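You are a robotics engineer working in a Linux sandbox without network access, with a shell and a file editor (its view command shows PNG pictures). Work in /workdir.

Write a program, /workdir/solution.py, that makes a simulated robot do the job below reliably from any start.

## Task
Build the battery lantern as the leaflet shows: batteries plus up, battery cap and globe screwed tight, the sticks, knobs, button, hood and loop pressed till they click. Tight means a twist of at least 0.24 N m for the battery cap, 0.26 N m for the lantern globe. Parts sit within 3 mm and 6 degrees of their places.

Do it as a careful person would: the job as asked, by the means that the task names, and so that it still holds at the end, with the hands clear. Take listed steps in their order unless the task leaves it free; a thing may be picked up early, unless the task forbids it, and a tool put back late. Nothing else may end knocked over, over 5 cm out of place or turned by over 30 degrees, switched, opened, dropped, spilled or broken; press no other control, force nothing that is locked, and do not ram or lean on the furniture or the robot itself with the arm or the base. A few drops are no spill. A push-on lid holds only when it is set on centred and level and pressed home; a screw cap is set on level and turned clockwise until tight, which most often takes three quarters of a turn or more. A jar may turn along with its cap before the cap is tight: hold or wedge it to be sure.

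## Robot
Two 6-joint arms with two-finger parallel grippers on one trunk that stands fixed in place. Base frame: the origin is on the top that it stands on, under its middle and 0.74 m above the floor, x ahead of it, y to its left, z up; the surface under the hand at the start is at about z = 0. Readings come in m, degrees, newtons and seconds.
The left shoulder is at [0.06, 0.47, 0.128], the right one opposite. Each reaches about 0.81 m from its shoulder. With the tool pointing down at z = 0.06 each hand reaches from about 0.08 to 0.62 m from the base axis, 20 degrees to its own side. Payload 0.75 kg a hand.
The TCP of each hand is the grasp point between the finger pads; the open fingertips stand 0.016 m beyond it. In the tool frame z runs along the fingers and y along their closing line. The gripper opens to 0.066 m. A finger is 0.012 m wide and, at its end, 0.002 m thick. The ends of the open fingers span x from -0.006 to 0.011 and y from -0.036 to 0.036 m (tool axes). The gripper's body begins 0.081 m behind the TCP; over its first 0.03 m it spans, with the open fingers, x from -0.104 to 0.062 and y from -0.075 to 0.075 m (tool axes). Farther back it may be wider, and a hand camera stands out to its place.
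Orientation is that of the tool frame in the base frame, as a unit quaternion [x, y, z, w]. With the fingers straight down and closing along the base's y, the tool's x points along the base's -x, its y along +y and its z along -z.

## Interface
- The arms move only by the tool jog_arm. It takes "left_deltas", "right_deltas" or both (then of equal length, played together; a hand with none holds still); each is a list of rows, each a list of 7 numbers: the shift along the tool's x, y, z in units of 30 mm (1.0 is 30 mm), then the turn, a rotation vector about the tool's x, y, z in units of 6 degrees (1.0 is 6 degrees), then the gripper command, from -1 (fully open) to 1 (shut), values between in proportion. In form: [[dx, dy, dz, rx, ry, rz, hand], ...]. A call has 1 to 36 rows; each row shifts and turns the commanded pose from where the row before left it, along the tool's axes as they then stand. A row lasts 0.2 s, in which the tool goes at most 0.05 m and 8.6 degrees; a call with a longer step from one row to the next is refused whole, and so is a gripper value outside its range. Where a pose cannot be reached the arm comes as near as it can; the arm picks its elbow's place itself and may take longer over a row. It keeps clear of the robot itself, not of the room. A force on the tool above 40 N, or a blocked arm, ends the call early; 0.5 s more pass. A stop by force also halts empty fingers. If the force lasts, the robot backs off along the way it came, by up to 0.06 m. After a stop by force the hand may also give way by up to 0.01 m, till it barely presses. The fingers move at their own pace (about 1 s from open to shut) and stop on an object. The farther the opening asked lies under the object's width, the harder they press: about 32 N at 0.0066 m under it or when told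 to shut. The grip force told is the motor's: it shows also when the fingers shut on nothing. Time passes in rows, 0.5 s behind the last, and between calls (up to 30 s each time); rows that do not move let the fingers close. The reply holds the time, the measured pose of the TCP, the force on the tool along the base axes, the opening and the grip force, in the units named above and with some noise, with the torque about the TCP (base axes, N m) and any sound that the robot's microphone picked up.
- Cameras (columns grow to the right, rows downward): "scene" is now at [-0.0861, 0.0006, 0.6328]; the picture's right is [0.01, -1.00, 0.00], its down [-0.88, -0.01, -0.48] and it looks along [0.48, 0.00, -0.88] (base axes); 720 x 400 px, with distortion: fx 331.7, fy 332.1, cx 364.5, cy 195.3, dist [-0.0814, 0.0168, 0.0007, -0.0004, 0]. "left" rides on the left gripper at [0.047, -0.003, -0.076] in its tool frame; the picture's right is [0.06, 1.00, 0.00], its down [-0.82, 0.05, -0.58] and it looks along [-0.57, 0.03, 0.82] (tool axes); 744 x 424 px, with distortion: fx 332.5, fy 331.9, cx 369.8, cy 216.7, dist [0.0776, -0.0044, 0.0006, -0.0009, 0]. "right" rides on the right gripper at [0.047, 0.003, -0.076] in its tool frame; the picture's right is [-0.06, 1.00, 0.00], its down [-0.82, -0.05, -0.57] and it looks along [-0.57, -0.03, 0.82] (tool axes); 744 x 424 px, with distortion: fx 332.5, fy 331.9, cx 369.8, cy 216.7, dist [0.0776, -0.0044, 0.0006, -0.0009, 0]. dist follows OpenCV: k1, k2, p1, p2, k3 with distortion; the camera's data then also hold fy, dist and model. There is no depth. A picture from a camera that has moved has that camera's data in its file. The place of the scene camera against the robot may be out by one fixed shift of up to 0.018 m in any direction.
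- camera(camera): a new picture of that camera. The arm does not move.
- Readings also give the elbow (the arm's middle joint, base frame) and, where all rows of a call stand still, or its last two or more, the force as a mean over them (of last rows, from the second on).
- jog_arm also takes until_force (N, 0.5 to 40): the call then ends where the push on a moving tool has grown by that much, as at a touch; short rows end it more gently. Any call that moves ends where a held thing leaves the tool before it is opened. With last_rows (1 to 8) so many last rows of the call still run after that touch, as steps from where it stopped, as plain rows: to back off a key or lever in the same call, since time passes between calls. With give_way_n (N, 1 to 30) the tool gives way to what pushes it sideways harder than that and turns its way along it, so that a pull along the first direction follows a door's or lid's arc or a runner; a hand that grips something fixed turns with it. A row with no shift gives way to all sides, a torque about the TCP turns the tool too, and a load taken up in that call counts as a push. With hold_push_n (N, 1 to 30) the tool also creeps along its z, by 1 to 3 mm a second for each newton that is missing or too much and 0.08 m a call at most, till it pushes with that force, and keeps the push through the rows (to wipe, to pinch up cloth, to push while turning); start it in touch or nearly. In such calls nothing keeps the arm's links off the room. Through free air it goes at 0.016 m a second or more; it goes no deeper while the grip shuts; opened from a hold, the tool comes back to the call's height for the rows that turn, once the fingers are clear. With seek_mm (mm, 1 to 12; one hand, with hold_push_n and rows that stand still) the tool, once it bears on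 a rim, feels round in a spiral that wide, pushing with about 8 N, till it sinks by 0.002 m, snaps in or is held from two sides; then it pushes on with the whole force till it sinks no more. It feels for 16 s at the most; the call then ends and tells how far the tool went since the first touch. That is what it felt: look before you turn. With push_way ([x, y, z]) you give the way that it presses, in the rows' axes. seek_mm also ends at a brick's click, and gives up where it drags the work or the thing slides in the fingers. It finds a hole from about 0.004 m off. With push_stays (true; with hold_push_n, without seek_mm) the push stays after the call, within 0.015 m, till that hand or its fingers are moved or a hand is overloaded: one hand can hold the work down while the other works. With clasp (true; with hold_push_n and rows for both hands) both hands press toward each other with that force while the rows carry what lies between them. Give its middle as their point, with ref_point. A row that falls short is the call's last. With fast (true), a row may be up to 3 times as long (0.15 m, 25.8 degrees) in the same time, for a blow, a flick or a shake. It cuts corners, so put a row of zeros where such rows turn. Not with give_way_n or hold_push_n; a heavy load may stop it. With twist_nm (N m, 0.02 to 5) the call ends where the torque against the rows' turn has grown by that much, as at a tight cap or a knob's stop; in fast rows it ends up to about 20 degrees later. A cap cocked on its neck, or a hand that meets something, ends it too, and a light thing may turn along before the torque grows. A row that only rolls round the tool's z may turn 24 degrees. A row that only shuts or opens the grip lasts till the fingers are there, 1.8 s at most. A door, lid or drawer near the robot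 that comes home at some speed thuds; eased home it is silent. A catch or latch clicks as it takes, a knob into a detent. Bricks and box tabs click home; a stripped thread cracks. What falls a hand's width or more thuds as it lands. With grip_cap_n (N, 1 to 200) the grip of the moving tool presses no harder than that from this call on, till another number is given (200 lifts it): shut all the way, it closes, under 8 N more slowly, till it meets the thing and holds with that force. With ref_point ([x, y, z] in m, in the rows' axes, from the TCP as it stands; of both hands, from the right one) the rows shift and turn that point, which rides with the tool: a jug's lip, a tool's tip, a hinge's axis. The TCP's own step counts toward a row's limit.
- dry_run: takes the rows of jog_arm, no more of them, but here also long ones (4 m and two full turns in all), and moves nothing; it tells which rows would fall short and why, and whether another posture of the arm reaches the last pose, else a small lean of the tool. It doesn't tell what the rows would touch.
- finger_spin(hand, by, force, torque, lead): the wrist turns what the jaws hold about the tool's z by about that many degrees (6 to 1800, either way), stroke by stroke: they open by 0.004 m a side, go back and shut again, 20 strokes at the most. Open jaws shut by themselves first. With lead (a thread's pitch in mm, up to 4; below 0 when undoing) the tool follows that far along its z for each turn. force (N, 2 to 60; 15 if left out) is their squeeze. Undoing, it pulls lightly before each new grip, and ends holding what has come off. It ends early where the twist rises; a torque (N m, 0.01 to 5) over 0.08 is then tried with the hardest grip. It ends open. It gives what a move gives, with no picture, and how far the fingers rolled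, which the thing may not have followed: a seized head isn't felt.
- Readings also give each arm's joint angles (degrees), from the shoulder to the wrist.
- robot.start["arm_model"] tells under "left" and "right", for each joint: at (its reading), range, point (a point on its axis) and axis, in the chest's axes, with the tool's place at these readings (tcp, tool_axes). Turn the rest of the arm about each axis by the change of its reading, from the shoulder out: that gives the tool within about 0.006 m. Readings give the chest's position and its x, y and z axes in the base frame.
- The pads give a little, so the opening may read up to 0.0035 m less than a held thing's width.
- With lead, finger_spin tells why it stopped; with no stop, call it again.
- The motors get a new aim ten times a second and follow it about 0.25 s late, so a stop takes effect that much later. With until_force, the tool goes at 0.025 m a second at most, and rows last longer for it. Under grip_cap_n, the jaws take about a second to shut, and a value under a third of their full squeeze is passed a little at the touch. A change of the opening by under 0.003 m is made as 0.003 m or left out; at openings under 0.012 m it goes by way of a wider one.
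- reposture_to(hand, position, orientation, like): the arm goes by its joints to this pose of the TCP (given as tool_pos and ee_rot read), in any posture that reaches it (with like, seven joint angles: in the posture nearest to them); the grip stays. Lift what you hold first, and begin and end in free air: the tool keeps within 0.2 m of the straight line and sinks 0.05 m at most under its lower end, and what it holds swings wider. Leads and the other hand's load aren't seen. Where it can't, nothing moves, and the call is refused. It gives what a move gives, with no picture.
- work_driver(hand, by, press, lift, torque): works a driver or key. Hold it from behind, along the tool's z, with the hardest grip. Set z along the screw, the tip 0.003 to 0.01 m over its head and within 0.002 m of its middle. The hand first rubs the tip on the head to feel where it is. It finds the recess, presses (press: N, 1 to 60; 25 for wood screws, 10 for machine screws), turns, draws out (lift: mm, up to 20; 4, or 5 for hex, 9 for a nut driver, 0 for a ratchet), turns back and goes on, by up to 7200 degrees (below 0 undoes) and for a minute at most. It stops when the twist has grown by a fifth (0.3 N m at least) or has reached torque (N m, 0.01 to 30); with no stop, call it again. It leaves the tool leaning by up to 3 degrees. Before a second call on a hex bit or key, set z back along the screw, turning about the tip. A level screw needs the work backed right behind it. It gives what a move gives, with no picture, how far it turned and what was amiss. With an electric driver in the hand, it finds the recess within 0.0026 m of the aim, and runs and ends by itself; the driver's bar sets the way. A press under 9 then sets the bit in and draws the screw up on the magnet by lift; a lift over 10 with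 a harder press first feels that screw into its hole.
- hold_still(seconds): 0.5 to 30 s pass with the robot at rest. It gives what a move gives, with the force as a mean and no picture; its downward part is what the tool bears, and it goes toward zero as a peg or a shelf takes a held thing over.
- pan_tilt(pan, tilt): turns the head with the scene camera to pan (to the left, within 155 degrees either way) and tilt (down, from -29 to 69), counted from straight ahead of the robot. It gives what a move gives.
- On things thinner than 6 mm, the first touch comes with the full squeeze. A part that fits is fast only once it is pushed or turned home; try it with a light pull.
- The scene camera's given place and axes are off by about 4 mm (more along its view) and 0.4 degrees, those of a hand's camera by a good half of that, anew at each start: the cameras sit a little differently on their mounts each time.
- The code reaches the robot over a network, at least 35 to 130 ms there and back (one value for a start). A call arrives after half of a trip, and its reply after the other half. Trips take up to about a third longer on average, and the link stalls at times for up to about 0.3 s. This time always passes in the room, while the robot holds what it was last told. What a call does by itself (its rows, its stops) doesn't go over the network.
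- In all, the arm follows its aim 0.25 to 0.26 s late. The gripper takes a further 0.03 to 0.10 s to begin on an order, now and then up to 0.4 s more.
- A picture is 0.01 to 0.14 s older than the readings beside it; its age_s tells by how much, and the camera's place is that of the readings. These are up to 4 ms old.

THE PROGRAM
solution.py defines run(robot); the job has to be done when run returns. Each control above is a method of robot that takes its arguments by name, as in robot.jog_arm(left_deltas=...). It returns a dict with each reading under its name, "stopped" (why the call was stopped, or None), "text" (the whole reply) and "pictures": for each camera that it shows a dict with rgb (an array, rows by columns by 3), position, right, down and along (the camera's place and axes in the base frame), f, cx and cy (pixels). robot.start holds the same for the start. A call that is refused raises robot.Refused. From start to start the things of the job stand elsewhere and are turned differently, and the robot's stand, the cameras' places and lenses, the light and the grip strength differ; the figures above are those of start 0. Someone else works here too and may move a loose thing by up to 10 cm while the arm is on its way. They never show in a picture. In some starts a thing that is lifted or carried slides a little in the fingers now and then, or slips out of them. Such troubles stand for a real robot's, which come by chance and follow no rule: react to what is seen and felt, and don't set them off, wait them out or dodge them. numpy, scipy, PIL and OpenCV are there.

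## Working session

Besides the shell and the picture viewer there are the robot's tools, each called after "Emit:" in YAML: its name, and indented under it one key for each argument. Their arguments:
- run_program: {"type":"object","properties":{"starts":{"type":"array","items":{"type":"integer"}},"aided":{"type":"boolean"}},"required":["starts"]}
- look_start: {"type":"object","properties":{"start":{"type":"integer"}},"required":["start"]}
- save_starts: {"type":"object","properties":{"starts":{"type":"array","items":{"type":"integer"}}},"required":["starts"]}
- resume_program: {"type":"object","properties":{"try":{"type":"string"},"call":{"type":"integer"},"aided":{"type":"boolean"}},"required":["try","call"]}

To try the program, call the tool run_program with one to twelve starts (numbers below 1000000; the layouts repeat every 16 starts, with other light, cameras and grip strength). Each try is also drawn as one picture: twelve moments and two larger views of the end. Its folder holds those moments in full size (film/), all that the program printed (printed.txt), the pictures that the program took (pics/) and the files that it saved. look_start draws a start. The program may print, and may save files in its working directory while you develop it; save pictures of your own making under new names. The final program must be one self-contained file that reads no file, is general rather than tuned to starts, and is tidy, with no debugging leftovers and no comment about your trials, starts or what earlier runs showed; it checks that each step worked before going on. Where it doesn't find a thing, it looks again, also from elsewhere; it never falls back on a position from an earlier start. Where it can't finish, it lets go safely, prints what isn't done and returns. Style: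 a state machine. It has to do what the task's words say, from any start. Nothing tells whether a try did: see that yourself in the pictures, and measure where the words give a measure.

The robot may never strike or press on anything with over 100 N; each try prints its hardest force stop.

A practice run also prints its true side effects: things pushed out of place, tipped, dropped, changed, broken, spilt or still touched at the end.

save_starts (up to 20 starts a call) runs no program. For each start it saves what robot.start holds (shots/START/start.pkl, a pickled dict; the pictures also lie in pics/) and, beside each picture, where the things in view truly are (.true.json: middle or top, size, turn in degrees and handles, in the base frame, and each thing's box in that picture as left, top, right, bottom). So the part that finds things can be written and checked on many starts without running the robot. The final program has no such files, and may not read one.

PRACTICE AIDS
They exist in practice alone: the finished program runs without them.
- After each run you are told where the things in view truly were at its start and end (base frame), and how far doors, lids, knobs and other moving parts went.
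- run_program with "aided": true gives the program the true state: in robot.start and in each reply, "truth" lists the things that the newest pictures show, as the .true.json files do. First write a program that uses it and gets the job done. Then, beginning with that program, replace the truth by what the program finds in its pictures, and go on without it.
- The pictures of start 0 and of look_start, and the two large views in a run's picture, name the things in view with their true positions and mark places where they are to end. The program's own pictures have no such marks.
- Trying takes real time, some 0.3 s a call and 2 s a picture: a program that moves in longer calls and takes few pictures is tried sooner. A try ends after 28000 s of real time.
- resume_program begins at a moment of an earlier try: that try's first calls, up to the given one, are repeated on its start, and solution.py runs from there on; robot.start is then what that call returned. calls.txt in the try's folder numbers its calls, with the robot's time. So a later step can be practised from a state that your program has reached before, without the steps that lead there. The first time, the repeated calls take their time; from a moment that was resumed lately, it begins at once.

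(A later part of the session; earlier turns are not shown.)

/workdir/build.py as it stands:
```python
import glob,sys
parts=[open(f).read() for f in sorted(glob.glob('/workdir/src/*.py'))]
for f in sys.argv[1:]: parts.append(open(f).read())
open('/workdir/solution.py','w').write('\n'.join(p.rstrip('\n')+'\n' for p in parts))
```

```bash
cd /workdir && cat src/j_job.py | head -330
```

```text
# ---------------------------------------------------------------- the job

GAZES = [(0, 62), (35, 58), (-35, 58), (0, 45)]
TIGHT_TWIST = 0.36
PUSHES = (7, 12, 18, 24, 30, 35)
CROWNS = {RING: (0.052, 0.008), HOOD: (0.016, 0.029), LOOP: (0.007, 0.012)}
PATIENCE = 10


def parking(arm):
    return arm.joints_for(pose(DOWN, [0.3, 0.52 * np.sign(arm.chain.shoulder[1]), 0.24]))


class Job:
    """The state machine: each state does its work, checks it and returns the next state."""

    def __init__(self, robot):
        self.link = Link(robot)
        self.arms = [Arm(self.link, side) for side in ("left", "right")]
        self.table = Table(self.arms)
        self.head_shift, self.gaze, self.scent = np.zeros(3), None, np.array([0.35, 0.1, 0])
        self.arm, self.step, self.seat, self.part, self.move = self.arms[0], None, None, None, None
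        self.held = self.goal = self.lookout = None
        self.resume, self.setbacks, self.tries, self.clicks = self.start, 0, 0, 0
        self.sharpness, self.reviewed, self.tight, self.slipped = 0, False, False, False

    def run(self, state=None):
        state = state or self.start
        while state:
            trace(self, state)
            try:
                state = state()
            except (Setback, self.link.robot.Refused) as setback:
                print(f"Setback in {state.__name__}: {setback}")
                self.setbacks += 1
                state = self.recover if self.setbacks < PATIENCE + 4 else None
        left = [step.kind.name for step in STEPS if len(self.table.has(step.kind)) < len(step.seats)]
        print("Not done: " + ", ".join(left) if left else "The lantern is built.")

    # ---- moves and looks that the states share

    @property
    def holding(self):
        return self.held is not None and self.arm.width > max(0.3 * self.step.kind.width, self.step.kind.width - 6 * MM)

    @property
    def clicked(self):
        return self.step.fastening == "click" and self.link.clicks > self.clicks

    def go(self, arm, joints):
        points = hand_points(max(arm.width, 0.033 * (1 - arm.grip)))
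        if self.held is not None and arm is self.arm:
            points = np.vstack([points, apply(self.held, self.step.kind.points)])
        way = route(arm, joints, points, self.table.blocks())
        if way is None:
            raise Setback("no clear way")
        arm.follow(way)

    def park(self, but=None):
        for arm in self.arms:
            if arm is not but and abs(arm.joints - parking(arm)).max() > 5 * DEG:
                self.go(arm, parking(arm))

    def head_view(self, gaze=GAZES[0]):
        if gaze != self.gaze:
            self.link.call("pan_tilt", pan=gaze[0], tilt=gaze[1])
            self.gaze = gaze
        view = self.link.view("scene")
        view.frame = shifted(view.frame, self.head_shift)
        return view

    def peer(self, arm, point, distance, near, solids=(), pitches=(-40, -25, -10, 5, 20)):
        """A hand's view of a point, from a roomy posture near the given one from which nothing hides it."""
        self.park(but=arm)
        tools = viewing_tools(arm, point, (distance, distance + 0.03), pitches, 18, 22 * DEG)
        joints = arm.joints_for(tools)
        costs = strain(arm, joints, hand_points(0.066), self.table.blocks()) + 3 * np.nan_to_num(((joints - near) ** 2).sum(1))
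        best = [index for index in np.argsort(costs)[:24] if np.isfinite(costs[index])]
        probes = point + circle(0.008, 0, 6)
        best.sort(key=lambda index: costs[index] + 12 * hidden(probes, (tools[index] @ arm.mount)[:3, 3], solids).mean())
        for index in best[:8]:
            if arm.reaches([raised(arm, joints[index], 0.14), joints[index]]):
                arm.grip = -1.0
                self.go(arm, joints[index])
                return arm.look()
        return None

    def see_held(self, view, widely=False):
        """Measures how the part sits in the fingers, if it shows about as plainly as before; returns how plainly."""
        kind, guess = self.step.kind, view.tool @ self.held
        fit = Fit(kind.shape, view, guess, grip_spread(view.tool, guess, 2, 3))
        if widely and fit.quality < max(kind.sharpness, 0.85 * self.sharpness):
            pads = apply(view.tool, PAD)
            tilted = [pose(turn(view.tool[:3, 1] * angle * DEG), pads) @ shifted(guess, -pads) for angle in range(-24, 25, 8)]
            fits = [Fit(kind.shape, view, frame, grip_spread(view.tool, frame, 6, 6), search=20) for frame in tilted]
            fit = max([fit] + [other for other in fits if other.quality > fit.quality + 0.1], key=lambda fit: fit.quality)
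        note("held", fit.quality, fit.count, show(change_between(inverse(view.tool) @ fit.frame, self.held)), self.arm.width)
        if fit.quality > (0.3 if widely else 0.72 * self.sharpness):
            self.held = inverse(view.tool) @ fit.frame
        return fit.quality

    def see_seat(self, view, with_part=False):
        """Where the seat is in this view, by the lantern as far as it is built, and if wanted by the part that sits on it."""
        shape, screens = self.table.lantern_shape(self.seat), view.screens
        if with_part:
            shape.join(self.step.kind.shape, inverse(self.seat) @ self.part.frame)
        view.screens = screens + self.table.solids(self.part if with_part else None)
        view.screens += [] if self.held is None else self.step.kind.shape.placed(view.tool @ self.held)
        fit = Fit(shape, view, self.seat, spread([1.8, 1.8, 0.3], 0.25), scales=(6, 4, 3, 2, 1.5, 1, 1))
        note("seat", fit.quality, fit.count, show(change_between(fit.frame, self.seat)), np.sqrt(np.diag(fit.covariance))[:3] * 1e3)
        if fit.quality < 0.34 and fit.count > 100:
            moved = Fit(shape, view, self.seat, spread([12, 12, 2], [2, 2, 6]), search=70, scales=(8, 8, 6, 5, 4, 3, 2, 1.5, 1, 1))
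            note("moved", moved.quality, moved.count, show(change_between(moved.frame, self.seat)))
            change = change_between(moved.frame, self.seat) * [1, 1, 0, 0, 0, 1]
            if moved.quality > max(0.34, fit.quality + 0.12) and np.linalg.norm(change * [1, 1, 1, 1, 1, 0.06]) > 5 * MM:
                self.table.foot, self.seat = nudged(self.seat, change) @ inverse(self.seat) @ self.table.foot, nudged(self.seat, change)
                raise Setback("the lantern has moved")
        view.screens = screens
        return fit.frame if fit.quality > 0.25 else self.seat

    def see_fitted(self, view):
        """The part's frame relative to its seat, or None if it is not seen there."""
        step, kind, seat = self.step, self.step.kind, self.see_seat(view)
        view.screens = view.screens + self.table.lantern_shape(seat).placed(seat)
        turns = spins(24)[:8] if kind is CAP else spins(18)[:9] if kind is LOOP else spins(1)
        levels = [[pose(None, UP * height) @ spin for height in heights for spin in turns]
                  for heights in ({0, step.proud}, {step.proud / 2, step.proud, step.clear})]
        cocked = spins(8 * (kind in (RING, REFLECTOR, HOOD))).reshape(-1, 4, 4) @ pose(turn([0, 15 * DEG, 0]), [3 * MM, 0, 0.7 * step.clear])
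        fit = None
        for guesses, covariance in ((levels[0], spread([1.5, 1.5, 2], [1.5, 1.5, 10])), (levels[1] + list(cocked), spread(4, [7, 7, 10]))):
            if fit is None or fit.quality < kind.sharpness:
                fits = [Fit(kind.shape, view, seat @ guess, covariance, scales=(6, 4, 3, 2, 1, 1)) for guess in guesses]
                fit = max([other for other in fits if fit is None or other.quality > fit.quality + 0.1], key=lambda fit: fit.quality, default=fit)
        note("measured", fit.quality, fit.count, show(change_between(fit.frame, seat)))
        return inverse(seat) @ fit.frame if fit.quality > kind.sharpness * (1.05 if self.slipped else 0.8) and fit.count > 20 else None

    def place_of(self, height):
        """The tool's frame that holds the part at a height over its seat."""
        return shifted(self.goal, UP * height)

    def miss(self, goal, point):
        """How far a point of the tool is beside and over the place that it has in a goal frame."""
        shift = apply(self.arm.tool, point) - apply(goal, point)
        return np.linalg.norm(shift[:2]), shift[2]

    def bear_down(self, goal, point, forces=PUSHES):
        """Presses harder and harder until the part clicks or the hand strays, and then eases off without pulling."""
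        for force in forces:
            aside, over = self.miss(goal, point)
            if self.clicked or aside > 4.5 * MM or over < -(3 + force / 6) * MM or not self.arm.press(shifted(goal, UP * over), -force * UP, point):
                break
            note("push", force, show(change_between(self.arm.tool @ pose(None, point), goal @ pose(None, point))), self.arm.read("force"))
        self.arm.press(self.arm.tool, -2 * UP, point)

    def hover(self, tools, opening, height, twist=0):
        """Brings the better arm to a height over one of some tool frames, given relative to the seat, from which it can also
        twist about the seat; returns that frame as seen from there."""
        blocks, ends = self.table.blocks(self.part), np.array([self.seat @ pose(turn(UP * angle)) @ tools for angle in (0, twist)])
        costs = np.array([efforts(arm, ends, opening, blocks, height).max(0) + 2 * (arm is not self.arm) for arm in self.arms])
        if not np.isfinite(costs.min()):
            raise Setback(f"no hand can stand over the {self.step.kind.name}")
        side, index = np.unravel_index(costs.argmin(), costs.shape)
        arm = self.arm = self.arms[side]
        self.park(but=arm)
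        arm.open_to(0.066)
        self.go(arm, arm.joints_for(shifted(self.seat @ tools[index], UP * height)))
        tool = self.see_seat(arm.look(), with_part=True) @ tools[index]
        arm.settle(shifted(tool, UP * height), 1.2 * MM, 4 * MM, tries=3)
        return tool

    def let_go(self, width, top):
        """Opens the fingers and lifts their tips over a height, and on until they have room to open all the way."""
        arm, self.held = self.arm, None
        arm.open_to(width)
        skin = apply(arm.tool, np.vstack([hand_points(opening) for opening in np.linspace(width, 0.066, 4)]))
        lifts = max(top - skin[:, 2].min(), 0) + np.arange(0.012, 0.08, 0.004)
        spare = clearance(skin + lifts[:, None, None] * UP, self.table.blocks(self.part)).min(1)
        arm.rise(lifts[np.minimum(spare, 0.008).argmax()])

    # ---- getting ready

    def start(self):
        for arm in self.arms:
            arm.grip = -1.0
            arm.follow([parking(arm)])
        return self.find_foot

    def find_foot(self):
        for gaze in GAZES:
            view = self.head_view(gaze)
            for found in Chart(view, body_screens(self.arms)).candidates(FOOT)[:1]:
                fit = Fit(FOOT.shape, view, found.frame, spread(10, [0.4, 0.4, 3]), scales=(3, 2, 1.5, 1, 1))
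                if found.score > 0.45 and fit.quality > 0.4:
                    self.head_shift = self.head_shift - UP * fit.frame[2, 3]
                    self.table.foot = pose(turn(UP * heading(fit.frame[:3, 0])), fit.frame[:3, 3] * [1, 1, 0])
                    view = self.head_view()
                    self.table.furnish(view)
                    self.table.survey(view)
                    self.resume = self.calibrate
                    return self.calibrate
        raise Setback("the lantern's foot is not in view")

    def calibrate(self):
        foot, sightings = self.table.foot, {arm: [] for arm in self.arms}
        for arm, seen in sightings.items():
            self.arm, views = arm, []
            postures = calibration_postures(arm, foot, self.table.blocks())
            for joints in postures:
                self.go(arm, joints)
                views.append(arm.look())
                fit = Fit(FOOT.shape, views[-1], foot, spread(10, 3), search=80 if len(seen) < 3 else 25, scales=(8, 6, 5, 4, 3, 2, 1.5, 1, 1))
                if fit.quality > 0.45:
                    seen.append((views[-1].motors, inverse(views[-1].frame) @ fit.frame))
                if len(views) in (1, len(postures)):
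                    fit_mount(arm, views)
                foot = fit_flaws(sightings, foot)
            self.park()
            note("calibrated", len(seen), arm.flaws / DEG, foot[:3, 3])
            if len(seen) < 4:
                raise Setback("the hand's camera does not find the foot")
        shift = (foot - self.table.foot)[:3, 3]
        self.head_shift = self.head_shift + shift
        self.table.shift(shift)
        self.table.foot, self.resume = foot, self.survey
        return self.choose

    def choose(self):
        self.step = next((step for step in STEPS if len(self.table.has(step.kind)) < len(step.seats)), None)
        if self.step is None:
            return self.finish
        self.seat, self.setbacks = next_seat(self.table, self.step), 0
        return self.survey

    # ---- finding and taking a part

    def wanted(self):
        """The loose part of the step's kind that has given the least trouble."""
        return min((part for part in self.table.loose if part.kind is self.step.kind),
                   key=lambda part: part.troubles - part.score, default=None)

    def survey(self):
        self.park()
        self.table.survey(self.head_view())
        return self.inspect if self.wanted() else self.search

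    def search(self):
        """Looks for a part that the head does not see: with the head turned, then with the hands."""
        table = self.table
        for gaze in GAZES[1:3]:
            chart = table.chart(self.head_view(gaze))
            chart.crop()
            table.track(chart, np.inf)
            table.discover(chart, table.phantoms, 0.55)
            if self.wanted():
                return self.inspect
        spots = [np.array([x, y, 0]) for x in (0.06, 0.22, 0.38, 0.54) for y in np.linspace(-0.5, 0.5, 6)] + [table.foot[:3, 3]]
        for spot in [self.scent] + sorted(spots, key=lambda spot: np.linalg.norm(spot - self.scent)):
            self.arm = table.nearest_arm(spot)
            near = self.arm.joints_for(pose(DOWN, [0.3, spot[1], 0.2])) + [0, 0, 0, 0, 0, (0, 1.5, -1.5)[self.setbacks % 3]]
            view = self.peer(self.arm, spot, 0.28, near, table.screens())
            if view:
                chart = table.chart(view, self.arm, middle=spot, half=(0.3, 0.3))
                chart.crop()
                table.track(chart, np.inf)
                table.discover(chart, [part for part in table.phantoms if part.troubles > 1], 0.5)
                if self.setbacks and not self.wanted():
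                    table.hunt(self.step.kind, view, self.arm, spot)
                if self.wanted():
                    return self.inspect
        raise Setback(f"no {self.step.kind.name} is to be seen")

    def inspect(self):
        """Looks at the part from close by, with the arm that is likely to take it."""
        part = self.part = self.wanted()
        guesses = moves(self.table, self.step, part, self.seat, 1)
        self.arm = guesses[0].arm if guesses else self.table.nearest_arm(part.middle)
        near = self.arm.joints_for(part.frame @ guesses[0].grasp) if guesses else self.arm.joints
        solids = self.table.solids(part) + self.table.screens()
        for _ in range(2):
            view = self.peer(self.arm, part.middle, 0.15 + part.kind.height / 3, near, solids)
            if view and self.table.confirm(part, view, self.arm, fallen=self.setbacks > 0 or part.moves > 0):
                return self.plan
            near = near + [0, 0, 0, 0, 0, -1.6 * np.sign(near[5])]
        note("not there", part.kind.name, part.middle, part.score)
        self.table.reject(part)
        return self.survey

    def plan(self):
        """Picks a way to the seat or, where there is none or it keeps failing, a way out of the place where the part is."""
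        table, part = self.table, self.part
        planners = [lambda table, part: moves(table, self.step, part, self.seat), makeshifts, shoves]
        for move in (move for planner in planners[::-1 if part.troubles % 4 == 3 else 1] for move in planner(table, part)):
            grasp = part.frame @ move.grasp
            inward = unit((move.arm.chain.shoulder - grasp[:3, 3]) * [1, 1, 0])
            if move.arm.reaches(move.arm.joints_for(np.array([shifted(grasp, shift) for shift in (UP * 0.05, 0, inward * 8 * MM - UP * 5 * MM)]))):
                self.move, self.arm = move, move.arm
                note("plan", move.arm.side, "pitch", np.arctan2(move.grasp[2, 0], -move.grasp[2, 2]) / DEG, "open", move.opening, "at", part.middle, part.lying, None if move.stop is None else move.stop[:3, 3], move.stroke)
                self.park(but=self.arm)
                return self.approach
        part.troubles += 1
        raise Setback(f"no way to take the {part.kind.name}")

    def approach(self):
        """Brings the fingers down to the part, after a last look from right over it."""
        arm, part, kind = self.arm, self.part, self.step.kind
        opening, tool = self.move.opening, part.frame @ self.move.grasp
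        over = apply(part.frame, kind.points)[:, 2].max() - apply(tool, hand_points(opening))[:, 2].min() + 0.01
        arm.grip = 1 - opening / 0.033
        self.go(arm, arm.joints_for(shifted(tool, UP * over)))
        arm.settle(shifted(tool, UP * over), 1.5 * MM, 3 * MM, tries=2)
        view = arm.look()
        view.screens += self.table.solids(part)
        fit = max((Fit(kind.shape, view, part.frame, resting_spread(part, 3), search=reach) for reach in (0, 25)), key=lambda fit: fit.quality)
        note("hover", fit.quality, fit.count, show(change_between(fit.frame, part.frame)), fit.frame[:3, 3] * 1e3)
        part.troubles += 1
        if fit.quality < kind.sharpness - 0.17 and fit.count > 15:
            raise Setback(f"the {kind.name} is no longer there")
        tool, part.frame = follower(part.frame, fit.frame) @ tool, fit.frame if kind is BATTERY else right_way_round(kind, fit.frame, view)
        if part.frame[:3, 2] @ fit.frame[:3, 2] < 0:
            return self.plan
        arm.settle(shifted(tool, UP * over), 2 * MM, 4 * MM, tries=2)
        if not arm.lower(shifted(tool, UP * 2 * MM), stride=10 * MM) and arm.tool[2, 3] > tool[2, 3] + 4 * MM:
            raise Setback("something is in the fingers' way")
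        arm.settle(tool, 1 * MM, 1.2 * MM, tries=3)
        note("at grasp", show(change_between(arm.tool, tool)), arm.droop / DEG)
        return self.take if self.move.stroke is None else self.shove

    def shove(self):
        arm, part = self.arm, self.part
```

```bash
cd /workdir && cat src/j_job.py | tail -n +331
```

```text
        arm.slide(shifted(arm.tool, self.move.stroke), 0.1, touching=True)
        note("shoved", arm.tool[:3, 3], arm.read("force"))
        part.frame, part.troubles = shifted(part.frame, unit(self.move.stroke) * SHOVE), 0
        arm.slide(shifted(arm.tool, -unit(self.move.stroke) * 4 * MM), touching=True)
        arm.rise(0.05)
        self.setbacks += 1
        return self.survey if self.setbacks < PATIENCE else self.finish

    def take(self):
        arm, part, kind = self.arm, self.part, self.step.kind
        arm.open_to(0)
        note("width", arm.width)
        if abs(arm.width + 1.2 * MM - kind.width) > min(3 * MM, 0.6 * kind.width):
            self.let_go(self.move.opening, apply(part.frame, kind.points)[:, 2].max())
            raise Setback(f"the fingers missed the {kind.name}")
        self.held = clamped(kind, inverse(arm.tool) @ part.frame)
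        self.table.loose.remove(part)
        arm.rise(0.035)
        self.lookout, self.sharpness, self.tries = arm.joints, 0, 0
        self.clicks, self.tight, self.slipped = self.link.clicks, False, False
        return self.review

    def review(self):
        """Sees how the part sits in the fingers, against the plain table."""
        self.reviewed = self.sharpness > 0
        if self.reviewed:
            self.go(self.arm, self.lookout)
        self.sharpness = self.see_held(self.arm.look(), widely=True)
        if not self.holding:
            raise Setback(f"the {self.step.kind.name} is not in the fingers")
        if self.sharpness < self.step.kind.sharpness - 0.3 and self.move.stop is None:
            raise Setback(f"the {self.step.kind.name} does not sit in the fingers as it should")
        return self.aim if self.move.stop is None else self.put_down

    def laying_tool(self):
        """A tool frame that leaves the held part on the bare table: in a usual rest if that can be, else leaning, else in any rest."""
        arm, kind, blocks = self.arm, self.step.kind, self.table.blocks()
        usual = list(table_rests(kind, free_spots(self.table, self.part, [arm.tool[:3, 3]])))
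        usual[:0] = [] if self.move.stop is None else [self.move.stop[None]]
        roomy = free_spots(self.table, self.part, [home_ground(arm)], 4)
        others = [np.concatenate([pose(None, spot) @ kind.placings(rest) for spot in roomy]) for rest, _ in kind.rests]
        tipping = [(lean, gap, others[:1]) for lean, gap in ((30, 0), (40, 0), (50, 8), (54, 27)) if kind is REFLECTOR]
        for lean, gap, choices in [(0, 0, usual), (0, 4, usual), (8, 0, usual), (20, 4, usual), *tipping, (0, 0, others), (20, 4, others), (45, 10, others)]:
            for rests in choices:
                tools = pose(None, UP * gap * MM) @ np.vstack([laying_tools(kind, self.held, rests, way * DEG) for way in {lean, -lean}])
                costs = efforts(arm, tools, kind.opening, blocks, 0.03, 0.45) + whims(self.part.moves, len(tools))
                for index in np.argsort(costs)[:4]:
                    if np.isfinite(costs[index]) and arm.reaches(arm.joints_for(np.array([shifted(tools[index], UP * 0.03), tools[index]]))):
                        note("laying", lean, gap, costs[index], (tools[index] @ self.held)[2, 2])
                        return tools[index]
        raise Setback(f"no place to put the {kind.name} down")

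    def put_down(self):
        """Leaves the held part on the table, for a new grip."""
        arm, part, tool = self.arm, self.part, self.laying_tool()
        self.go(arm, arm.joints_for(shifted(tool, UP * 0.022)))
        if arm.lower(shifted(tool, UP * 5 * MM), stride=9 * MM):
            arm.lower(shifted(tool, -UP * 1.5 * MM))
        part.frame, part.moves, part.troubles, part.score = tool @ self.held, part.moves + 1, 0, 1
        part.frame = settled(part)
        note("put down", show(change_between(arm.tool, tool)), part.middle)
        self.table.loose.append(part)
        self.let_go(part.kind.opening, apply(part.frame, part.kind.points)[:, 2].max())
        self.setbacks += part.moves > 5
        return self.survey if self.setbacks < PATIENCE else self.finish

    # ---- fitting it

    def aim(self):
        """Brings the part over its seat and measures both in one picture."""
        arm, step, blocks = self.arm, self.step, self.table.blocks()
        for leans in ((0,), (-3, 3)):
            tools = np.vstack([self.seat @ step.turns @ pose(turn(self.held[1, :3] * lean * DEG)) @ inverse(self.held) for lean in leans])
            costs = efforts(arm, pose(None, UP * step.proud) @ tools, step.opening, blocks, step.clear - step.proud + 0.012, 0.3)
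            if np.isfinite(costs.min()):
                break
        else:
            raise Setback(f"the {step.kind.name} cannot be set on in this grip")
        self.goal, planned = tools[costs.argmin()], self.held
        posts = np.array([shifted(self.place_of(step.clear + 0.012), self.goal[:3, 1] * side * step.peek) for side in (-1, 1)])
        post = posts[efforts(arm, posts, arm.width, blocks, 0, 1).argmin()]
        self.go(arm, arm.joints_for(post))
        arm.settle(post, 2 * MM, 2 * MM, tries=2)
        view = arm.look()
        if self.see_held(view) < 0.72 * self.sharpness and not self.reviewed:
            return self.review
        target = self.see_seat(view) @ inverse(self.seat) @ self.goal @ planned
        self.goal = follower(self.goal @ self.held, target) @ self.goal
        if step.peek:
            arm.slide(self.place_of(step.clear + 0.012))
        return self.hook if step.fastening == "hook" else self.insert

    def insert(self):
        """Lowers the part into its seat; where it meets a rim, it is lifted and tried again, and at last it feels its way."""
        arm, step, bottom = self.arm, self.step, self.held[:3, 3]
        for feeling in (False, False, step.kind is not STICK or self.tries > 0):
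            arm.slide(self.place_of(step.clear + 4.5 * MM))
            arm.settle(self.place_of(step.clear + 4.5 * MM), 0.7 * MM, 2 * MM, bottom, tries=3)
            note("over seat", show(change_between(arm.tool @ self.held, self.goal @ self.held)), arm.droop / DEG)
            stages = ((step.clear - 3 * MM, 2.5 * MM), (step.home + 4 * MM, 8 * MM), (step.proud - 1.5 * MM, 2.5 * MM))
            if not all(arm.lower(self.place_of(height), bottom, stride) for height, stride in stages):
                if feeling and self.miss(self.goal, bottom)[1] > step.home:
                    arm.seek(7)
                    arm.lower(self.place_of(step.proud - 1.5 * MM), bottom)
            note("set on", feeling, show(change_between(arm.tool @ self.held, self.goal @ self.held)), arm.read("force"))
            aside, over = self.miss(self.goal, bottom)
            if aside < 3.5 * MM and over < step.home or self.clicked:
                return self.push if step.fastening == "click" and step.kind is not LOOP else self.release
        return self.back_off

    def back_off(self):
        """Lifts the part out again, for a new look at it."""
        self.arm.rise(max(self.step.clear + 0.012 - self.miss(self.goal, self.held[:3, 3])[1], 0.005))
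        self.tries += 1
        if self.tries > 2:
            raise Setback(f"the {self.step.kind.name} does not go in")
        return self.review

    def hook(self):
        """Hooks the ring's low, far side over the neck, draws it up to the neck, and lowers and levels it there."""
        arm, middle, away = self.arm, self.held[:3, 3], -unit(self.goal[:3, 1] * [1, 1, 0])
        tool = self.place_of(self.step.clear)
        arm.slide(shifted(tool, UP * 8 * MM + away * 2 * MM))
        arm.settle(shifted(tool, UP * 8 * MM + away * 2 * MM), point=middle)
        arm.slide(shifted(tool, -UP * 2 * MM + away * 2 * MM), touching=True)
        for sink in (3 * MM, 4.5 * MM, 6 * MM):
            arm.press(shifted(tool, -UP * sink), -2 * UP - 1.5 * away, middle)
            if (apply(arm.tool, middle) - apply(tool, middle)) @ away > 0.7 * MM:
                note("drawn again")
                arm.press(tool, -2.5 * away, middle)
            note("hooked", show(change_between(arm.tool @ self.held, self.goal @ self.held)), arm.read("force"))
        pads = apply(arm.tool, PAD)
        arm.slide(pose(turn(np.cross(away, UP) * 4 * DEG), pads + 0.8 * MM * (UP + away)) @ shifted(arm.tool, -pads), touching=True)
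        note("levelled", show(change_between(arm.tool @ self.held, self.goal @ self.held)), arm.read("force"))
        return self.release

    def push(self):
        """Presses the part home in the fingers. One that neither clicks nor slides in them is not in its seat."""
        self.bear_down(self.goal, self.held[:3, 3])
        aside, over = self.miss(self.goal, self.held[:3, 3])
        note("eased", aside * 1e3, over * 1e3, self.arm.read("force"))
        return self.release if self.clicked or aside < 4.5 * MM and (over < 0 or self.tries > 0) else self.back_off

    def release(self):
        step = self.step
        self.expect_in_seat()
        self.let_go(step.opening, self.seat[2, 3] + step.proud + step.kind.height)
        return self.examine

    def expect_in_seat(self):
        self.part.frame, self.tries, self.resume = shifted(self.seat, UP * self.step.proud), 0, self.examine
        self.table.loose.append(self.part)

    def examine(self):
        """Sees how the part sits on the lantern, if need be also from the side, and what it still needs."""
        arm, step, kind = self.arm, self.step, self.step.kind
        arm.open_to(0.066)
        for sideways in (False, True):
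            view = self.peer(arm, apply(self.seat, kind.middle), 0.15 + kind.height / 3, arm.joints, pitches=(-10, -25)) if sideways else arm.look()
            seen = self.see_fitted(view) if view else None
            if seen is not None:
                self.part.frame = self.seat @ seen
                aside, over, lean = np.linalg.norm(seen[:2, 3]), seen[2, 3], lean_of(seen)
                done = step.fastening in ("drop", "hook") or self.tight or self.tries > 2
                if done and aside < 3 * MM and over < 4 * MM and lean < 6 * DEG:
                    return self.record
                if aside < 3.5 * MM and over < step.home + 2 * MM and self.tries <= 2 and not self.clicked and (sideways or not done):
                    self.tries += 1
                    return self.screw if step.fastening == "screw" else self.poke
            if self.clicked:
                return self.record
        if seen is None:
            self.table.loose.remove(self.part)
        self.resume, self.scent = self.survey, self.seat[:3, 3] * [1, 1, 0]
        raise Setback(f"the {kind.name} is not in its seat")

    def poke(self):
        """Presses the part home with the fingertips; the loop is first turned across the foot."""
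        step, kind = self.step, self.step.kind
        opening, crown = CROWNS.get(kind, (0, kind.height))
        sitting = inverse(self.seat) @ self.part.frame
        over, yaw = max(sitting[2, 3], step.proud), (heading(sitting[:3, 0]) + np.pi / 2) % np.pi - np.pi / 2
        leans = [pose(lean, UP * crown - lean @ TIPS) for lean in (turn([0, pitch * DEG, 0]) @ DOWN for pitch in range(-20, 21, 10))]
        turns = pose(turn(UP * yaw)) @ spins(4)[1::2] if kind is LOOP else spins(24)
        height = over + kind.height - crown + 0.014
        tool = self.hover((turns[:, None] @ leans).reshape(-1, 4, 4), max(opening, 0.012), height, -yaw * (kind is LOOP))
        arm = self.arm
        arm.open_to(opening + 0.02 * (kind is LOOP))
        arm.lower(shifted(tool, UP * (over + 4 * MM)), TIPS, 6 * MM)
        if kind is LOOP:
            arm.open_to(opening)
            tool = pose(turn(-UP * yaw), apply(tool, TIPS)) @ shifted(tool, -apply(tool, TIPS))
            arm.slide(shifted(tool, UP * (over + 4 * MM)))
        if not arm.lower(shifted(tool, -UP * 4 * MM), TIPS) and self.miss(tool, TIPS)[1] < over + 5 * MM:
            if kind is LOOP:
                arm.open_to(0)
            self.bear_down(tool, TIPS, PUSHES if step.fastening == "click" else PUSHES[:1])
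        note("poked", show(change_between(arm.tool, tool)))
        self.let_go(opening + 0.02 * (kind is LOOP), self.seat[2, 3] + over + kind.height)
        return self.examine

    def screw(self):
        """Turns the part until the twist rises, in short goes, with the hand set back on its axis for each."""
        step, turned, stops = self.step, 0, 0
        over = step.proud if self.tries == 1 else np.clip(self.part.frame[2, 3] - self.seat[2, 3], 0, step.proud)
        tool = self.hover(spins(24) @ pose(DOWN, UP * (step.kind.height - 0.014 + over)), 0.066, 0.038)
        arm = self.arm
        while stops < 2 and turned < 1500:
            level = shifted(tool, -UP * min(turned / 360 * 3 * MM, over))
            arm.slide(level)
            arm.settle(level, tries=4)
            reply = self.link.call("finger_spin", hand=arm.side, by=200, lead=3, torque=TIGHT_TWIST)
            note("spin", reply["fingers rolled"], reply["strokes"], show(change_between(arm.tool, level)), arm.width)
            arm.forget()
            arm.open_to(0.066)
            turned += reply["fingers rolled"]
            stops = stops + 1 if "twist" in reply["text"] else 0
        self.tight = stops == 2
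        self.let_go(0.066, self.seat[2, 3] + step.kind.height)
        return self.examine

    def record(self):
        """Counts the part as fitted."""
        part, fastening = self.part, self.step.fastening
        if fastening == "click" and not self.clicked or fastening == "screw" and not self.tight:
            print(f"The {part.kind.name} is in its seat, but it was not felt to {'click' if fastening == 'click' else 'tighten'}.")
        spin = heading((inverse(self.seat) @ part.frame)[:3, 0]) if part.kind is CAP else 0
        part.frame = inverse(self.table.foot) @ self.seat @ pose(turn(UP * spin))
        self.table.loose.remove(part)
        self.table.fitted.append(part)
        self.resume = self.survey
        return self.choose

    # ---- endings

    def recover(self):
        """Gets the hand free and, if it still holds a part, leaves that on the table."""
        arm = self.arm
        if self.holding:
            arm.rise(0.03)
            self.move.stop = None
            return self.put_down
        if self.held is not None:
            self.held, self.slipped, self.scent = None, True, arm.tool[:3, 3] * [1, 1, 0]
            if np.linalg.norm((self.scent - self.seat[:3, 3])[:2]) < 0.07:
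                self.expect_in_seat()
        arm.open_to(min(arm.width + 0.008, 0.066))
        arm.rise(0.05)
        arm.untangle(parking(arm))
        return self.resume if self.setbacks < PATIENCE else self.finish

    def finish(self):
        self.park()
        return None


def run(robot):
    Job(robot).run()
```

```bash
cd /workdir && cat src/c_arm.py src/d_motion.py src/e_space.py
```

```text
# ---------------------------------------------------------------- the arms

def about(axis, angles):
    """Rotations about the y (1) or z (2) axis by an array of angles."""
    first, second = (2, 0) if axis == 1 else (0, 1)
    result = np.zeros(np.shape(angles) + (3, 3))
    result[..., axis, axis] = 1
    result[..., first, first] = result[..., second, second] = np.cos(angles)
    result[..., second, first], result[..., first, second] = np.sin(angles), -np.sin(angles)
    return result


class Chain:
    """The kinematics of one arm. Joints: waist, shoulder, elbow, forearm roll, wrist pitch, wrist roll."""

    def __init__(self, start, side):
        model = start["arm_model"][side]
        points = np.array(model["point"]) + start["chest position"]
        self.shoulder, elbow, wrist = points[1], points[3], points[5]
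        tool = np.array(model["tcp"]) + start["chest position"]
        self.upper, self.fore, self.hand = (np.linalg.norm(b - a) for a, b in
                                            ((self.shoulder, elbow), (elbow, wrist), (wrist, tool)))
        outward = np.cross(model["axis"][1], UP)
        self.crook = np.arctan2((elbow - self.shoulder) @ outward, elbow[2] - self.shoulder[2]) - model["at"][1] * DEG
        self.limits = np.array(model["range"])[[0, 1, 3, 4, 5, 6]] * DEG
        self.senses = np.where([1, 0, 0, 1, 0, 1], np.sign(model["axis"][0][2]), 1)

    def links(self, joints):
        """Elbow, wrist and the tool's frame for an array of joint angles."""
        q = np.moveaxis(np.asarray(joints), -1, 0)
        waist = about(2, q[0])
        elbow = self.shoulder + self.upper * (waist @ about(1, q[1] + self.crook))[..., 2]
        forearm = waist @ about(1, q[1] + q[2])
        wrist = elbow + self.fore * forearm[..., 2]
        tool = np.zeros(q.shape[1:] + (4, 4))
        tool[..., :3, :3] = forearm @ about(2, q[3]) @ about(1, q[4]) @ about(2, q[5])
        tool[..., :3, 3], tool[..., 3, 3] = wrist + self.hand * tool[..., :3, 2], 1
        return elbow, wrist, tool

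    def forward(self, joints):
        return self.links(joints)[2]

    def backward(self, tools):
        """Joint angles for an array of tool frames; nan where the arm is too short."""
        reach = tools[..., :3, 3] - self.hand * tools[..., :3, 2] - self.shoulder
        distance = np.linalg.norm(reach, axis=-1)
        with np.errstate(invalid="ignore"):
            bend = np.arccos((distance ** 2 - self.upper ** 2 - self.fore ** 2) / (2 * self.upper * self.fore))
        waist = np.arctan2(reach[..., 1], reach[..., 0])
        lean = np.arccos(reach[..., 2] / distance) - np.arctan2(self.fore * np.sin(bend), self.upper + self.fore * np.cos(bend))
        rest = np.swapaxes(about(2, waist) @ about(1, lean + bend), -1, -2) @ tools[..., :3, :3]
        return np.stack([waist, lean - self.crook, bend + self.crook, np.arctan2(rest[..., 1, 2], rest[..., 0, 2]),
                         np.arccos(np.clip(rest[..., 2, 2], -1, 1)), np.arctan2(rest[..., 2, 1], -rest[..., 2, 0])], -1)

    def jacobian(self, joints):
        here = self.forward(joints)
        return np.array([change_between(self.forward(joints + step * 1e-6), here) for step in np.eye(6)]).T / 1e-6

    def weight(self, joints):
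        """The lever of the arm's own weight about each joint, in metres."""
        elbow, wrist, tool = self.links(np.asarray(joints)[..., None, :] + np.eye(7, 6, -1) * 1e-6)
        heights = (elbow[..., 2] + wrist[..., 2] + tool[..., 2, 3]) / 2
        return (heights[..., :1] - heights[..., 1:]) / 1e-6

class Setback(Exception):
    """Something did not go as planned."""


class Overload(Setback):
    """The force on the tool, or a blocked arm, has ended a move."""


class Link:
    """The robot's controls, with the newest readings and the number of clicks heard, less those that came undone."""

    def __init__(self, robot):
        self.robot, self.state, self.clicks = robot, robot.start, 0

    def call(self, control, **arguments):
        self.state = getattr(self.robot, control)(**arguments)
        for sound in re.findall("snap|click|pop", " ".join(re.findall("heard:.*", self.state["text"]))):
            self.clicks += -1 if sound == "pop" else 1
        return self.state

    def view(self, camera):
        return View(self.robot.camera(camera=camera)["pictures"][camera])


class Arm:
    """One arm with soft joints. Motor angles are as read; joint angles and tool frames are the true ones, as far as the
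    flaws are known: an offset for each joint, and the sag of shoulder, elbow and wrist under the arm's weight.
    """

    PLAY = np.array([0.22, 0.65, 0.45, 0.15, 0.15, 0.3]) * DEG
    DROOP = np.array([0, 0.4, -0.2, 0, 0.1, 0]) * DEG
    FINE = np.array([0.05, 0.12, 0.12, 0.1, 0.1, 0.3]) * DEG
    STIFFNESS = np.array([92, 330, 260, 49, 86, 30])

    def __init__(self, link, side):
        self.link, self.side = link, side
        self.chain = Chain(link.state, side)
        self.flaws = np.zeros(9)
        self.mount = self.told_mount = inverse(self.read_tool) @ View(link.state["pictures"][side]).frame
        self.pictures = 1
        self.grip = 1 - self.width / 0.033
        self.forget()

    def read(self, name):
        return np.array(self.link.state[f"{self.side}_{name}"], float)

    @property
    def width(self):
        return min(float(self.read("width")), 0.066)

    @property
    def read_tool(self):
        return pose(Rotation.from_quat(self.read("ee_rot")).as_matrix(), self.read("tool_pos"))

    @property
    def motors(self):
        return self.chain.backward(self.read_tool)

    @property
    def joints(self):
        return self.motors + self.bend(self.motors, self.flaws)

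    @property
    def tool(self):
        return self.chain.forward(self.joints)

    def bend(self, motors, flaws):
        return flaws[:6] + self.chain.weight(motors) * np.r_[0, flaws[6:9], flaws[8], 0]

    def tool_at(self, motors, flaws):
        return self.chain.forward(motors + self.bend(motors, flaws))

    def motors_for(self, joints):
        return joints - self.bend(joints - self.flaws[:6], self.flaws)

    def joints_for(self, tools):
        return self.chain.backward(tools)

    def look(self):
        """A picture of the hand's camera, placed by the calibrated arm and screened by its fingers."""
        view = self.link.view(self.side)
        self.pictures += 1
        self.told_mount = nudged(self.told_mount, change_between(inverse(self.read_tool) @ view.frame, self.told_mount) / self.pictures)
        view.motors = self.chain.backward(view.frame @ inverse(self.told_mount))
        view.tool = self.tool_at(view.motors, self.flaws)
        view.frame, view.screens = view.tool @ self.mount, finger_screens(self.width, view.tool)
        return view

    def forget(self):
        """Takes the command to be where the arm is."""
        self.aim, self.droop = self.motors, self.DROOP.copy()

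    def jog(self, rows):
        """Sends rows; tells whether the command went all the way."""
        reply = self.link.call("jog_arm", **{f"{self.side}_deltas": rows})
        short = "out of reach" in reply["text"]
        if reply["stopped"] or short:
            self.forget()
        if reply["stopped"]:
            raise (Setback if "left the tool" in reply["stopped"] else Overload)(reply["stopped"])
        return not short

    def rows(self, aims, pace):
        """The rows that lead the command through the given motor angles."""
        passed = [self.aim]
        for aim in aims:
            frames = self.chain.forward(np.linspace(passed[-1], aim, 9))
            steps = np.array([change_between(after, before) for before, after in zip(frames, frames[1:])])
            count = 8 * (np.linalg.norm(steps.reshape(8, 2, 3), axis=2) / [0.047, 8.2 * DEG]).max() / pace
            passed += list(np.linspace(passed[-1], aim, max(1, int(np.ceil(count))) + 1)[1:])
        frames = self.chain.forward(np.array(passed))
        steps = [inverse(before) @ after for before, after in zip(frames, frames[1:])]
        return [[*(step[:3, 3] / 0.03).tolist(), *(turn_of(step[:3, :3]) / (6 * DEG)).tolist(), self.grip] for step in steps]

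    def reaches(self, path):
        """Whether the robot would follow the way through some joint angles."""
        reply = self.link.robot.dry_run(**{f"{self.side}_deltas": self.rows(self.motors_for(np.array(path)), 3)[:36]})
        return not any("fall short" in name for name in reply)

    def send(self, aims, pace):
        """Leads the command through motor angles; tells whether it got there."""
        rows = self.rows(aims, pace)
        if not all(self.jog(rows[first:first + 36]) for first in range(0, len(rows), 36)):
            return False
        self.aim = aims[-1]
        return True

    def follow(self, path, pace=1.0, learn=0.7):
        """Goes through joint angles, leading each joint by its play, and rests in the middle of the play."""
        if np.isnan(path).any():
            raise Setback("the way leads out of reach")
        goal, aims, ways = self.motors, [], np.zeros(6)
        for motors in self.motors_for(np.array(path)):
            moving = abs(motors - goal) > self.FINE
            ways, goal = np.where(moving, np.sign(motors - goal), ways), np.where(moving, motors, goal)
            aims.append(goal + ways * self.PLAY - self.droop)
        if self.send(aims + [aims[-1], goal - self.droop], pace):
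            self.droop += learn * (self.motors - goal)
            if abs(self.droop - self.DROOP).max() > 2.5 * DEG:
                note("rebased", self.droop / DEG)
                self.aim, self.droop = self.aim + self.droop - self.DROOP, self.DROOP.copy()

    def line(self, goal, step=0.015):
        """Joint angles along the straight way to a tool frame."""
        here = self.tool
        change = change_between(goal, here)
        count = int(np.linalg.norm(change[:3]) / step + np.linalg.norm(change[3:]) / 0.15) + 1
        return self.joints_for(np.array([nudged(here, change * (index + 1) / count) for index in range(count)]))

    def slide(self, goal, pace=0.5, touching=False):
        self.follow(self.line(goal), pace, 0 if touching else 0.7)

    def rise(self, height):
        """Goes straight up, as far as that keeps the elbow bent."""
        goal = shifted(self.tool, UP * height)
        for _ in range(3):
            path = self.line(goal, 0.008)
            path = path[path[:, 2] > self.chain.crook + 12 * DEG]
            if len(path):
                self.follow(path, 0.5)
            if not len(path) or self.tool[2, 3] > self.chain.forward(path[-1])[2, 3] - 6 * MM:
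                return
            note("rise short", (goal[2, 3] - self.tool[2, 3]) * 1e3)

    def settle(self, goal, across=0.8 * MM, along=1.5 * MM, point=PAD, tries=6):
        """Corrects the tool's place until a point of the tool is near enough to where it should be."""
        for _ in range(tries):
            miss = apply(self.tool, point) - apply(goal, point)
            if np.linalg.norm(miss[:2]) < across and abs(miss[2]) < along:
                return
            self.follow([self.joints_for(goal)])

    def lower(self, goal, point=PAD, stride=2.5 * MM):
        """Goes down to a tool frame in strides, each aimed anew; tells whether it got there without meeting anything."""
        free, stalls = self.read("force")[2], 0
        height = apply(self.tool, point)[2] - apply(goal, point)[2]
        while height > 0.7 * MM and stalls < 3:
            droop = self.droop.copy()
            self.follow([self.joints_for(shifted(goal, UP * max(height - stride, 0)))])
            before, height = height, apply(self.tool, point)[2] - apply(goal, point)[2]
            stalls = stalls + 1 if before - height < 0.4 * MM else 0
            note("   v", show(change_between(self.tool @ pose(None, point), goal @ pose(None, point)))[:3], self.read("force"))
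            if self.read("force")[2] > free + 3.5:
                self.droop = droop
                return False
        return stalls < 3

    def seek(self, force):
        """Feels round for a hole under the held part, and pushes it in."""
        self.link.call("jog_arm", **{f"{self.side}_deltas": [[0] * 6 + [self.grip]] * 3}, hold_push_n=force, seek_mm=4,
                       push_way=(-self.read_tool[2, :3]).tolist())
        self.forget()

    def untangle(self, joints):
        """Goes to a posture by the robot's own means if the elbow or the wrist has folded over."""
        if abs(np.delete(self.read("joint angles"), 2) * self.chain.senses * DEG - self.motors).max() > 8 * DEG:
            tool, like = self.chain.forward(joints), np.insert(joints * self.chain.senses / DEG, 2, 0)
            note("untangle", self.read("joint angles"), self.motors / DEG)
            self.link.call("reposture_to", hand=self.side, position=tool[:3, 3].tolist(), like=like.tolist(),
                           orientation=Rotation.from_matrix(tool[:3, :3]).as_quat().tolist())
            self.forget()

    def open_to(self, width):
        self.grip = float(np.clip(1 - width / 0.033, -1, 1))
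        self.jog([[0] * 6 + [self.grip]])

    def press(self, goal, force, point=PAD):
        """Aims so far beyond a tool frame that the joints' springs give a force at a point; tells whether the robot bore it."""
        joints = self.joints_for(goal)
        torques = self.chain.jacobian(joints).T @ np.r_[force, np.cross(goal[:3, :3] @ point, force)]
        wind = torques / self.STIFFNESS
        try:
            return self.send([self.motors_for(joints) + wind + np.clip(2 * wind, -self.PLAY, self.PLAY) - self.droop] * 2, 0.15)
        except Overload:
            return False

# ---------------------------------------------------------------- free space

class Block:
    """An obstacle: a box with rounded upright edges, or a cylinder."""

    def __init__(self, frame, radius, low, high, half=(0, 0)):
        self.back, self.radius, self.low, self.high, self.half = inverse(frame), radius, low, high, np.array(half)

    def distance(self, points):
        local = apply(self.back, points)
        x, y = abs(local[..., 0]) - self.half[0], abs(local[..., 1]) - self.half[1]
        flat = np.where((x > 0) & (y > 0), np.hypot(x, y), np.maximum(x, y)) - self.radius
        tall = np.maximum(self.low - local[..., 2], local[..., 2] - self.high)
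        return np.where((flat > 0) & (tall > 0), np.hypot(flat, tall), np.maximum(flat, tall))


def carried(tools, points):
    """Points of the tool's frame for an array of tool frames."""
    return points @ np.swapaxes(tools[..., :3, :3], -1, -2) + tools[..., None, :3, 3]


def clearance(points, blocks, far=0.04):
    """The distance from each point of some clouds to the nearest block, up to `far`."""
    middles = points.mean(1)
    extents = np.linalg.norm(points - middles[:, None], axis=2).max(1)
    least = np.full(points.shape[:2], far)
    for block in blocks:
        near = np.flatnonzero(block.distance(middles) < extents + far)
        if len(near):
            least[near] = np.minimum(least[near], block.distance(points[near]))
    return least


def comfortable(arm, joints):
    """Which postures are well within the joints' ranges and away from the stretched elbow and the straight wrist."""
    low, high = arm.chain.limits.T + np.array([[8], [-8]]) * DEG
    low[[2, 3, 4]], high[3] = (arm.chain.crook + 22 * DEG, -130 * DEG, 14 * DEG), 130 * DEG
    return ((joints > low) & (joints < high)).all(-1)


def gaps(arm, joints, points, blocks):
    """The clearance of each of the hand's points, and of the forearm, from blocks and table, for an array of postures."""
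    elbow, wrist, tools = arm.chain.links(joints)
    forearm = wrist[:, None] + np.linspace(0, 0.6, 4)[:, None] * (elbow - wrist)[:, None]
    skin = carried(tools, points)
    return np.c_[np.minimum(clearance(skin, blocks), skin[..., 2]), clearance(forearm, blocks, 0.08) - 0.04]


def room(arm, joints, points, blocks):
    return gaps(arm, joints, points, blocks).min(1)


def strain(arm, joints, points, blocks):
    """How awkward each posture is, by its reach, its twist and its nearness to obstacles; infinite where it is impossible."""
    costs = np.full(len(joints), np.inf)
    able = np.flatnonzero(comfortable(arm, joints))
    if len(able):
        joints = joints[able]
        wanted = np.r_[np.interp(-points[:, 2], [-0.01, 0.07], [0.008, 0.025]), [0.03] * 4]
        share = gaps(arm, joints, points, blocks) / wanted
        costs[able] = (4 * np.sort(np.maximum(1 - share, 0) ** 2)[:, -12:].mean(1) + 4 * np.maximum(1 - share.min(1), 0) ** 2
                       + 0.1 * joints[:, 5] ** 2 + (np.maximum(60 * DEG - joints[:, 2], 0) / (25 * DEG)) ** 2)
        costs[able[share.min(1) < 0.12]] = np.inf
    return costs


def raised(arm, joints, height, reach=np.inf):
    """The posture with the tool at least at a height, and the wrist drawn in to a reach or as far as that height takes."""
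    tool = arm.chain.forward(joints)
    tool[2, 3] = max(tool[2, 3], height)
    wrist = tool[:3, 3] - arm.chain.hand * tool[:3, 2] - arm.chain.shoulder
    radius, most = np.linalg.norm(wrist[:2]), min(reach, np.sqrt(max(0.575 ** 2 - wrist[2] ** 2, 0.05)))
    tool[:2, 3] += wrist[:2] / radius * (np.clip(radius, 0.22, most) - radius)
    return arm.chain.backward(tool)


def detours(arm, start, goal):
    """Lists of postures between two others, the low and short ones first."""
    yield []
    levels = arm.chain.forward(np.array([start, goal]))[:, 2, 3]
    for height in (0.06, 0.09, 0.12, 0.15, 0.19, 0.23, 0.29):
        first, last = ([raised(arm, joints, level) for level in (low + 0.035, height) if low < level <= height]
                       for joints, low in zip((start, goal), levels))
        yield first + last[::-1]
        for reach in (0.38, 0.27) if abs(goal - start)[0] > 0.25 else ():
            yield first + [raised(arm, joints, height, reach) for joints in (start, goal)] + last[::-1]


def route(arm, goal, points, blocks, margin=0.022):
    """Joint angles that lead to the goal by the roomiest way found, or None if there is no clear way.

    Where an end has little room, the way may rise from it, but it has to gain room as it goes aside or turns.
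    """
    start, chance = arm.joints, np.random.default_rng(0)
    ends = room(arm, np.array([start, goal]), points, blocks) - 2 * MM

    def judged(vias):
        """How far a way falls short of the room that is wanted, and of the room that is needed; and the way."""
        corners = [start, *vias, goal]
        if vias and not comfortable(arm, np.array(vias)).all():
            return np.inf, np.inf, vias
        dense = np.vstack([np.linspace(a, b, int(abs(b - a) @ [30, 30, 20, 12, 12, 6]) + 2) for a, b in zip(corners, corners[1:])])
        tools = arm.chain.forward(dense)
        changes = tools[:, None] - tools[[0, -1]]
        aside = np.linalg.norm(changes[..., :2, 3], axis=2) + 0.03 * np.linalg.norm(changes[..., :3, :3], axis=(2, 3))
        wanted, spare = (ends + 0.3 * aside).min(1), room(arm, dense, points, blocks)
        return (np.minimum(wanted, margin) - spare).max(), (np.minimum(wanted - 4 * MM, 0.4 * margin) - spare).max(), vias

    best = np.inf, np.inf, []
    for vias in detours(arm, start, goal):
        if best[0] > 1 * MM:
            best = min(best, judged(vias), key=lambda way: way[0] + 0.5 * MM * len(way[2]))
    for _ in range(400):
        if best[0] > 4 * MM:
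            corners = [start, *best[2], goal]
            index, new = chance.integers(1, len(corners)), chance.random() < 0.3
            if new or index == len(corners) - 1:
                corners.insert(index, corners[index - 1] + chance.random() * (corners[index] - corners[index - 1]))
            corners[index] = corners[index] + chance.normal(0, [1, 1, 1, 1, 1, 2]) * chance.choice([0.03, 0.1, 0.3])
            best = min(best, judged(corners[1:-1]), key=lambda way: way[0] + 1 * MM * len(way[2]))
    if best[0] > 0.004: note("route short", best[0], best[1])
    return best[2] + [goal] if best[1] < 0 else None


def efforts(arm, tools, opening, blocks, lift, slant=0.06):
    """How awkward each of an array of tool frames is, if it is also to be left straight upward and the fingers close level."""
    above = tools.copy()
    above[..., 2, 3] += lift
    tilts = np.arccos(np.clip(-tools[..., 2, 2], -1, 1))
    points = hand_points(opening)
    able = (tilts < 82 * DEG) & (abs(tools[..., 2, 1]) < slant)
    able[able] = (tools[able][:, 2, :3] @ points.T).min(1) + tools[able][:, 2, 3] > 0
    able[able] = comfortable(arm, arm.joints_for(above[able]))
    costs = np.full(tilts.shape, np.inf)
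    stretch = np.maximum(50 * DEG - arm.joints_for(above[able])[:, 2], 0) / (8 * DEG)
    costs[able] = strain(arm, arm.joints_for(tools[able]), points, blocks) + stretch ** 2 + (tilts[able] / (25 * DEG)) ** 2
    return costs
```

```bash
cd /workdir && for s in 73 64 66; do echo == $s; grep -E "^[0-9]+ t=|^!!" runs/042_start$s/log.txt | tail -22; done
```

```text
== 73
289 t=477 cpu=105 review battery
290 t=477 cpu=105 put_down battery
!! Setback in put_down: stopped in row 9 (right hand): the held thing left the tool; the commanded pose is now the measured one
292 t=481 cpu=106 recover battery
294 t=484 cpu=106 survey battery
296 t=490 cpu=108 inspect battery
299 t=499 cpu=120 plan battery
300 t=499 cpu=124 take battery
310 t=525 cpu=125 review battery
311 t=525 cpu=125 aim battery
!! Setback in aim: stopped in row 5 (right hand): the held thing left the tool; the commanded pose is now the measured one
312 t=530 cpu=128 recover battery
314 t=534 cpu=128 survey battery
316 t=540 cpu=131 inspect battery
319 t=552 cpu=143 plan battery
!! Setback in plan: no way to take the battery
319 t=552 cpu=146 recover battery
321 t=566 cpu=146 survey battery
323 t=570 cpu=147 inspect battery
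326 t=579 cpu=159 plan battery
!! Setback in plan: no way to take the battery
326 t=579 cpu=163 recover battery
== 64
!! Setback in aim: stopped in row 7 (right hand): the held thing left the tool; the commanded pose is now the measured one
762 t=1339 cpu=165 recover carry loop
764 t=1342 cpu=165 survey carry loop
766 t=1346 cpu=168 inspect carry loop
769 t=1354 cpu=176 plan carry loop
!! Setback in plan: no way to take the carry loop
769 t=1354 cpu=177 recover carry loop
771 t=1365 cpu=177 survey carry loop
773 t=1369 cpu=178 inspect carry loop
776 t=1375 cpu=184 plan carry loop
!! Setback in plan: no way to take the carry loop
776 t=1375 cpu=185 recover carry loop
778 t=1385 cpu=185 survey carry loop
780 t=1389 cpu=186 inspect carry loop
783 t=1395 cpu=195 plan carry loop
!! Setback in plan: no way to take the carry loop
783 t=1395 cpu=196 recover carry loop
785 t=1408 cpu=196 survey carry loop
787 t=1411 cpu=197 inspect carry loop
790 t=1418 cpu=207 plan carry loop
!! Setback in plan: no way to take the carry loop
790 t=1418 cpu=208 recover carry loop
== 66
388 t=630 cpu=132 insert battery cap
400 t=645 cpu=132 release battery cap
402 t=648 cpu=132 examine battery cap
404 t=649 cpu=134 screw battery cap
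437 t=770 cpu=135 examine battery cap
439 t=771 cpu=138 record battery cap
439 t=771 cpu=138 choose battery cap
439 t=771 cpu=138 survey seal ring
441 t=778 cpu=139 inspect seal ring
444 t=783 cpu=141 plan seal ring
445 t=783 cpu=143 take seal ring
453 t=795 cpu=143 review seal ring
454 t=795 cpu=143 aim seal ring
458 t=805 cpu=144 hook seal ring
468 t=817 cpu=144 release seal ring
470 t=820 cpu=144 examine seal ring
!! Setback in examine: the seal ring is not in its seat
475 t=826 cpu=146 recover seal ring
477 t=830 cpu=146 survey seal ring
479 t=834 cpu=147 search seal ring
!! Setback in search: no seal ring is to be seen
575 t=974 cpu=165 recover seal ring
```

```bash
cd /workdir && cat > exp/x7.py <<'E'
RESUME=[('042_start73',323),('042_start64',771),('042_start66',470)]
N0=[]
def STOP(job,state):
    N0.append(len(job.table.fitted))
    return N0[-1]>N0[0] or job.setbacks>8
E
python build.py exp/dbg.py exp/x7.py
```

```text
(no output)
```

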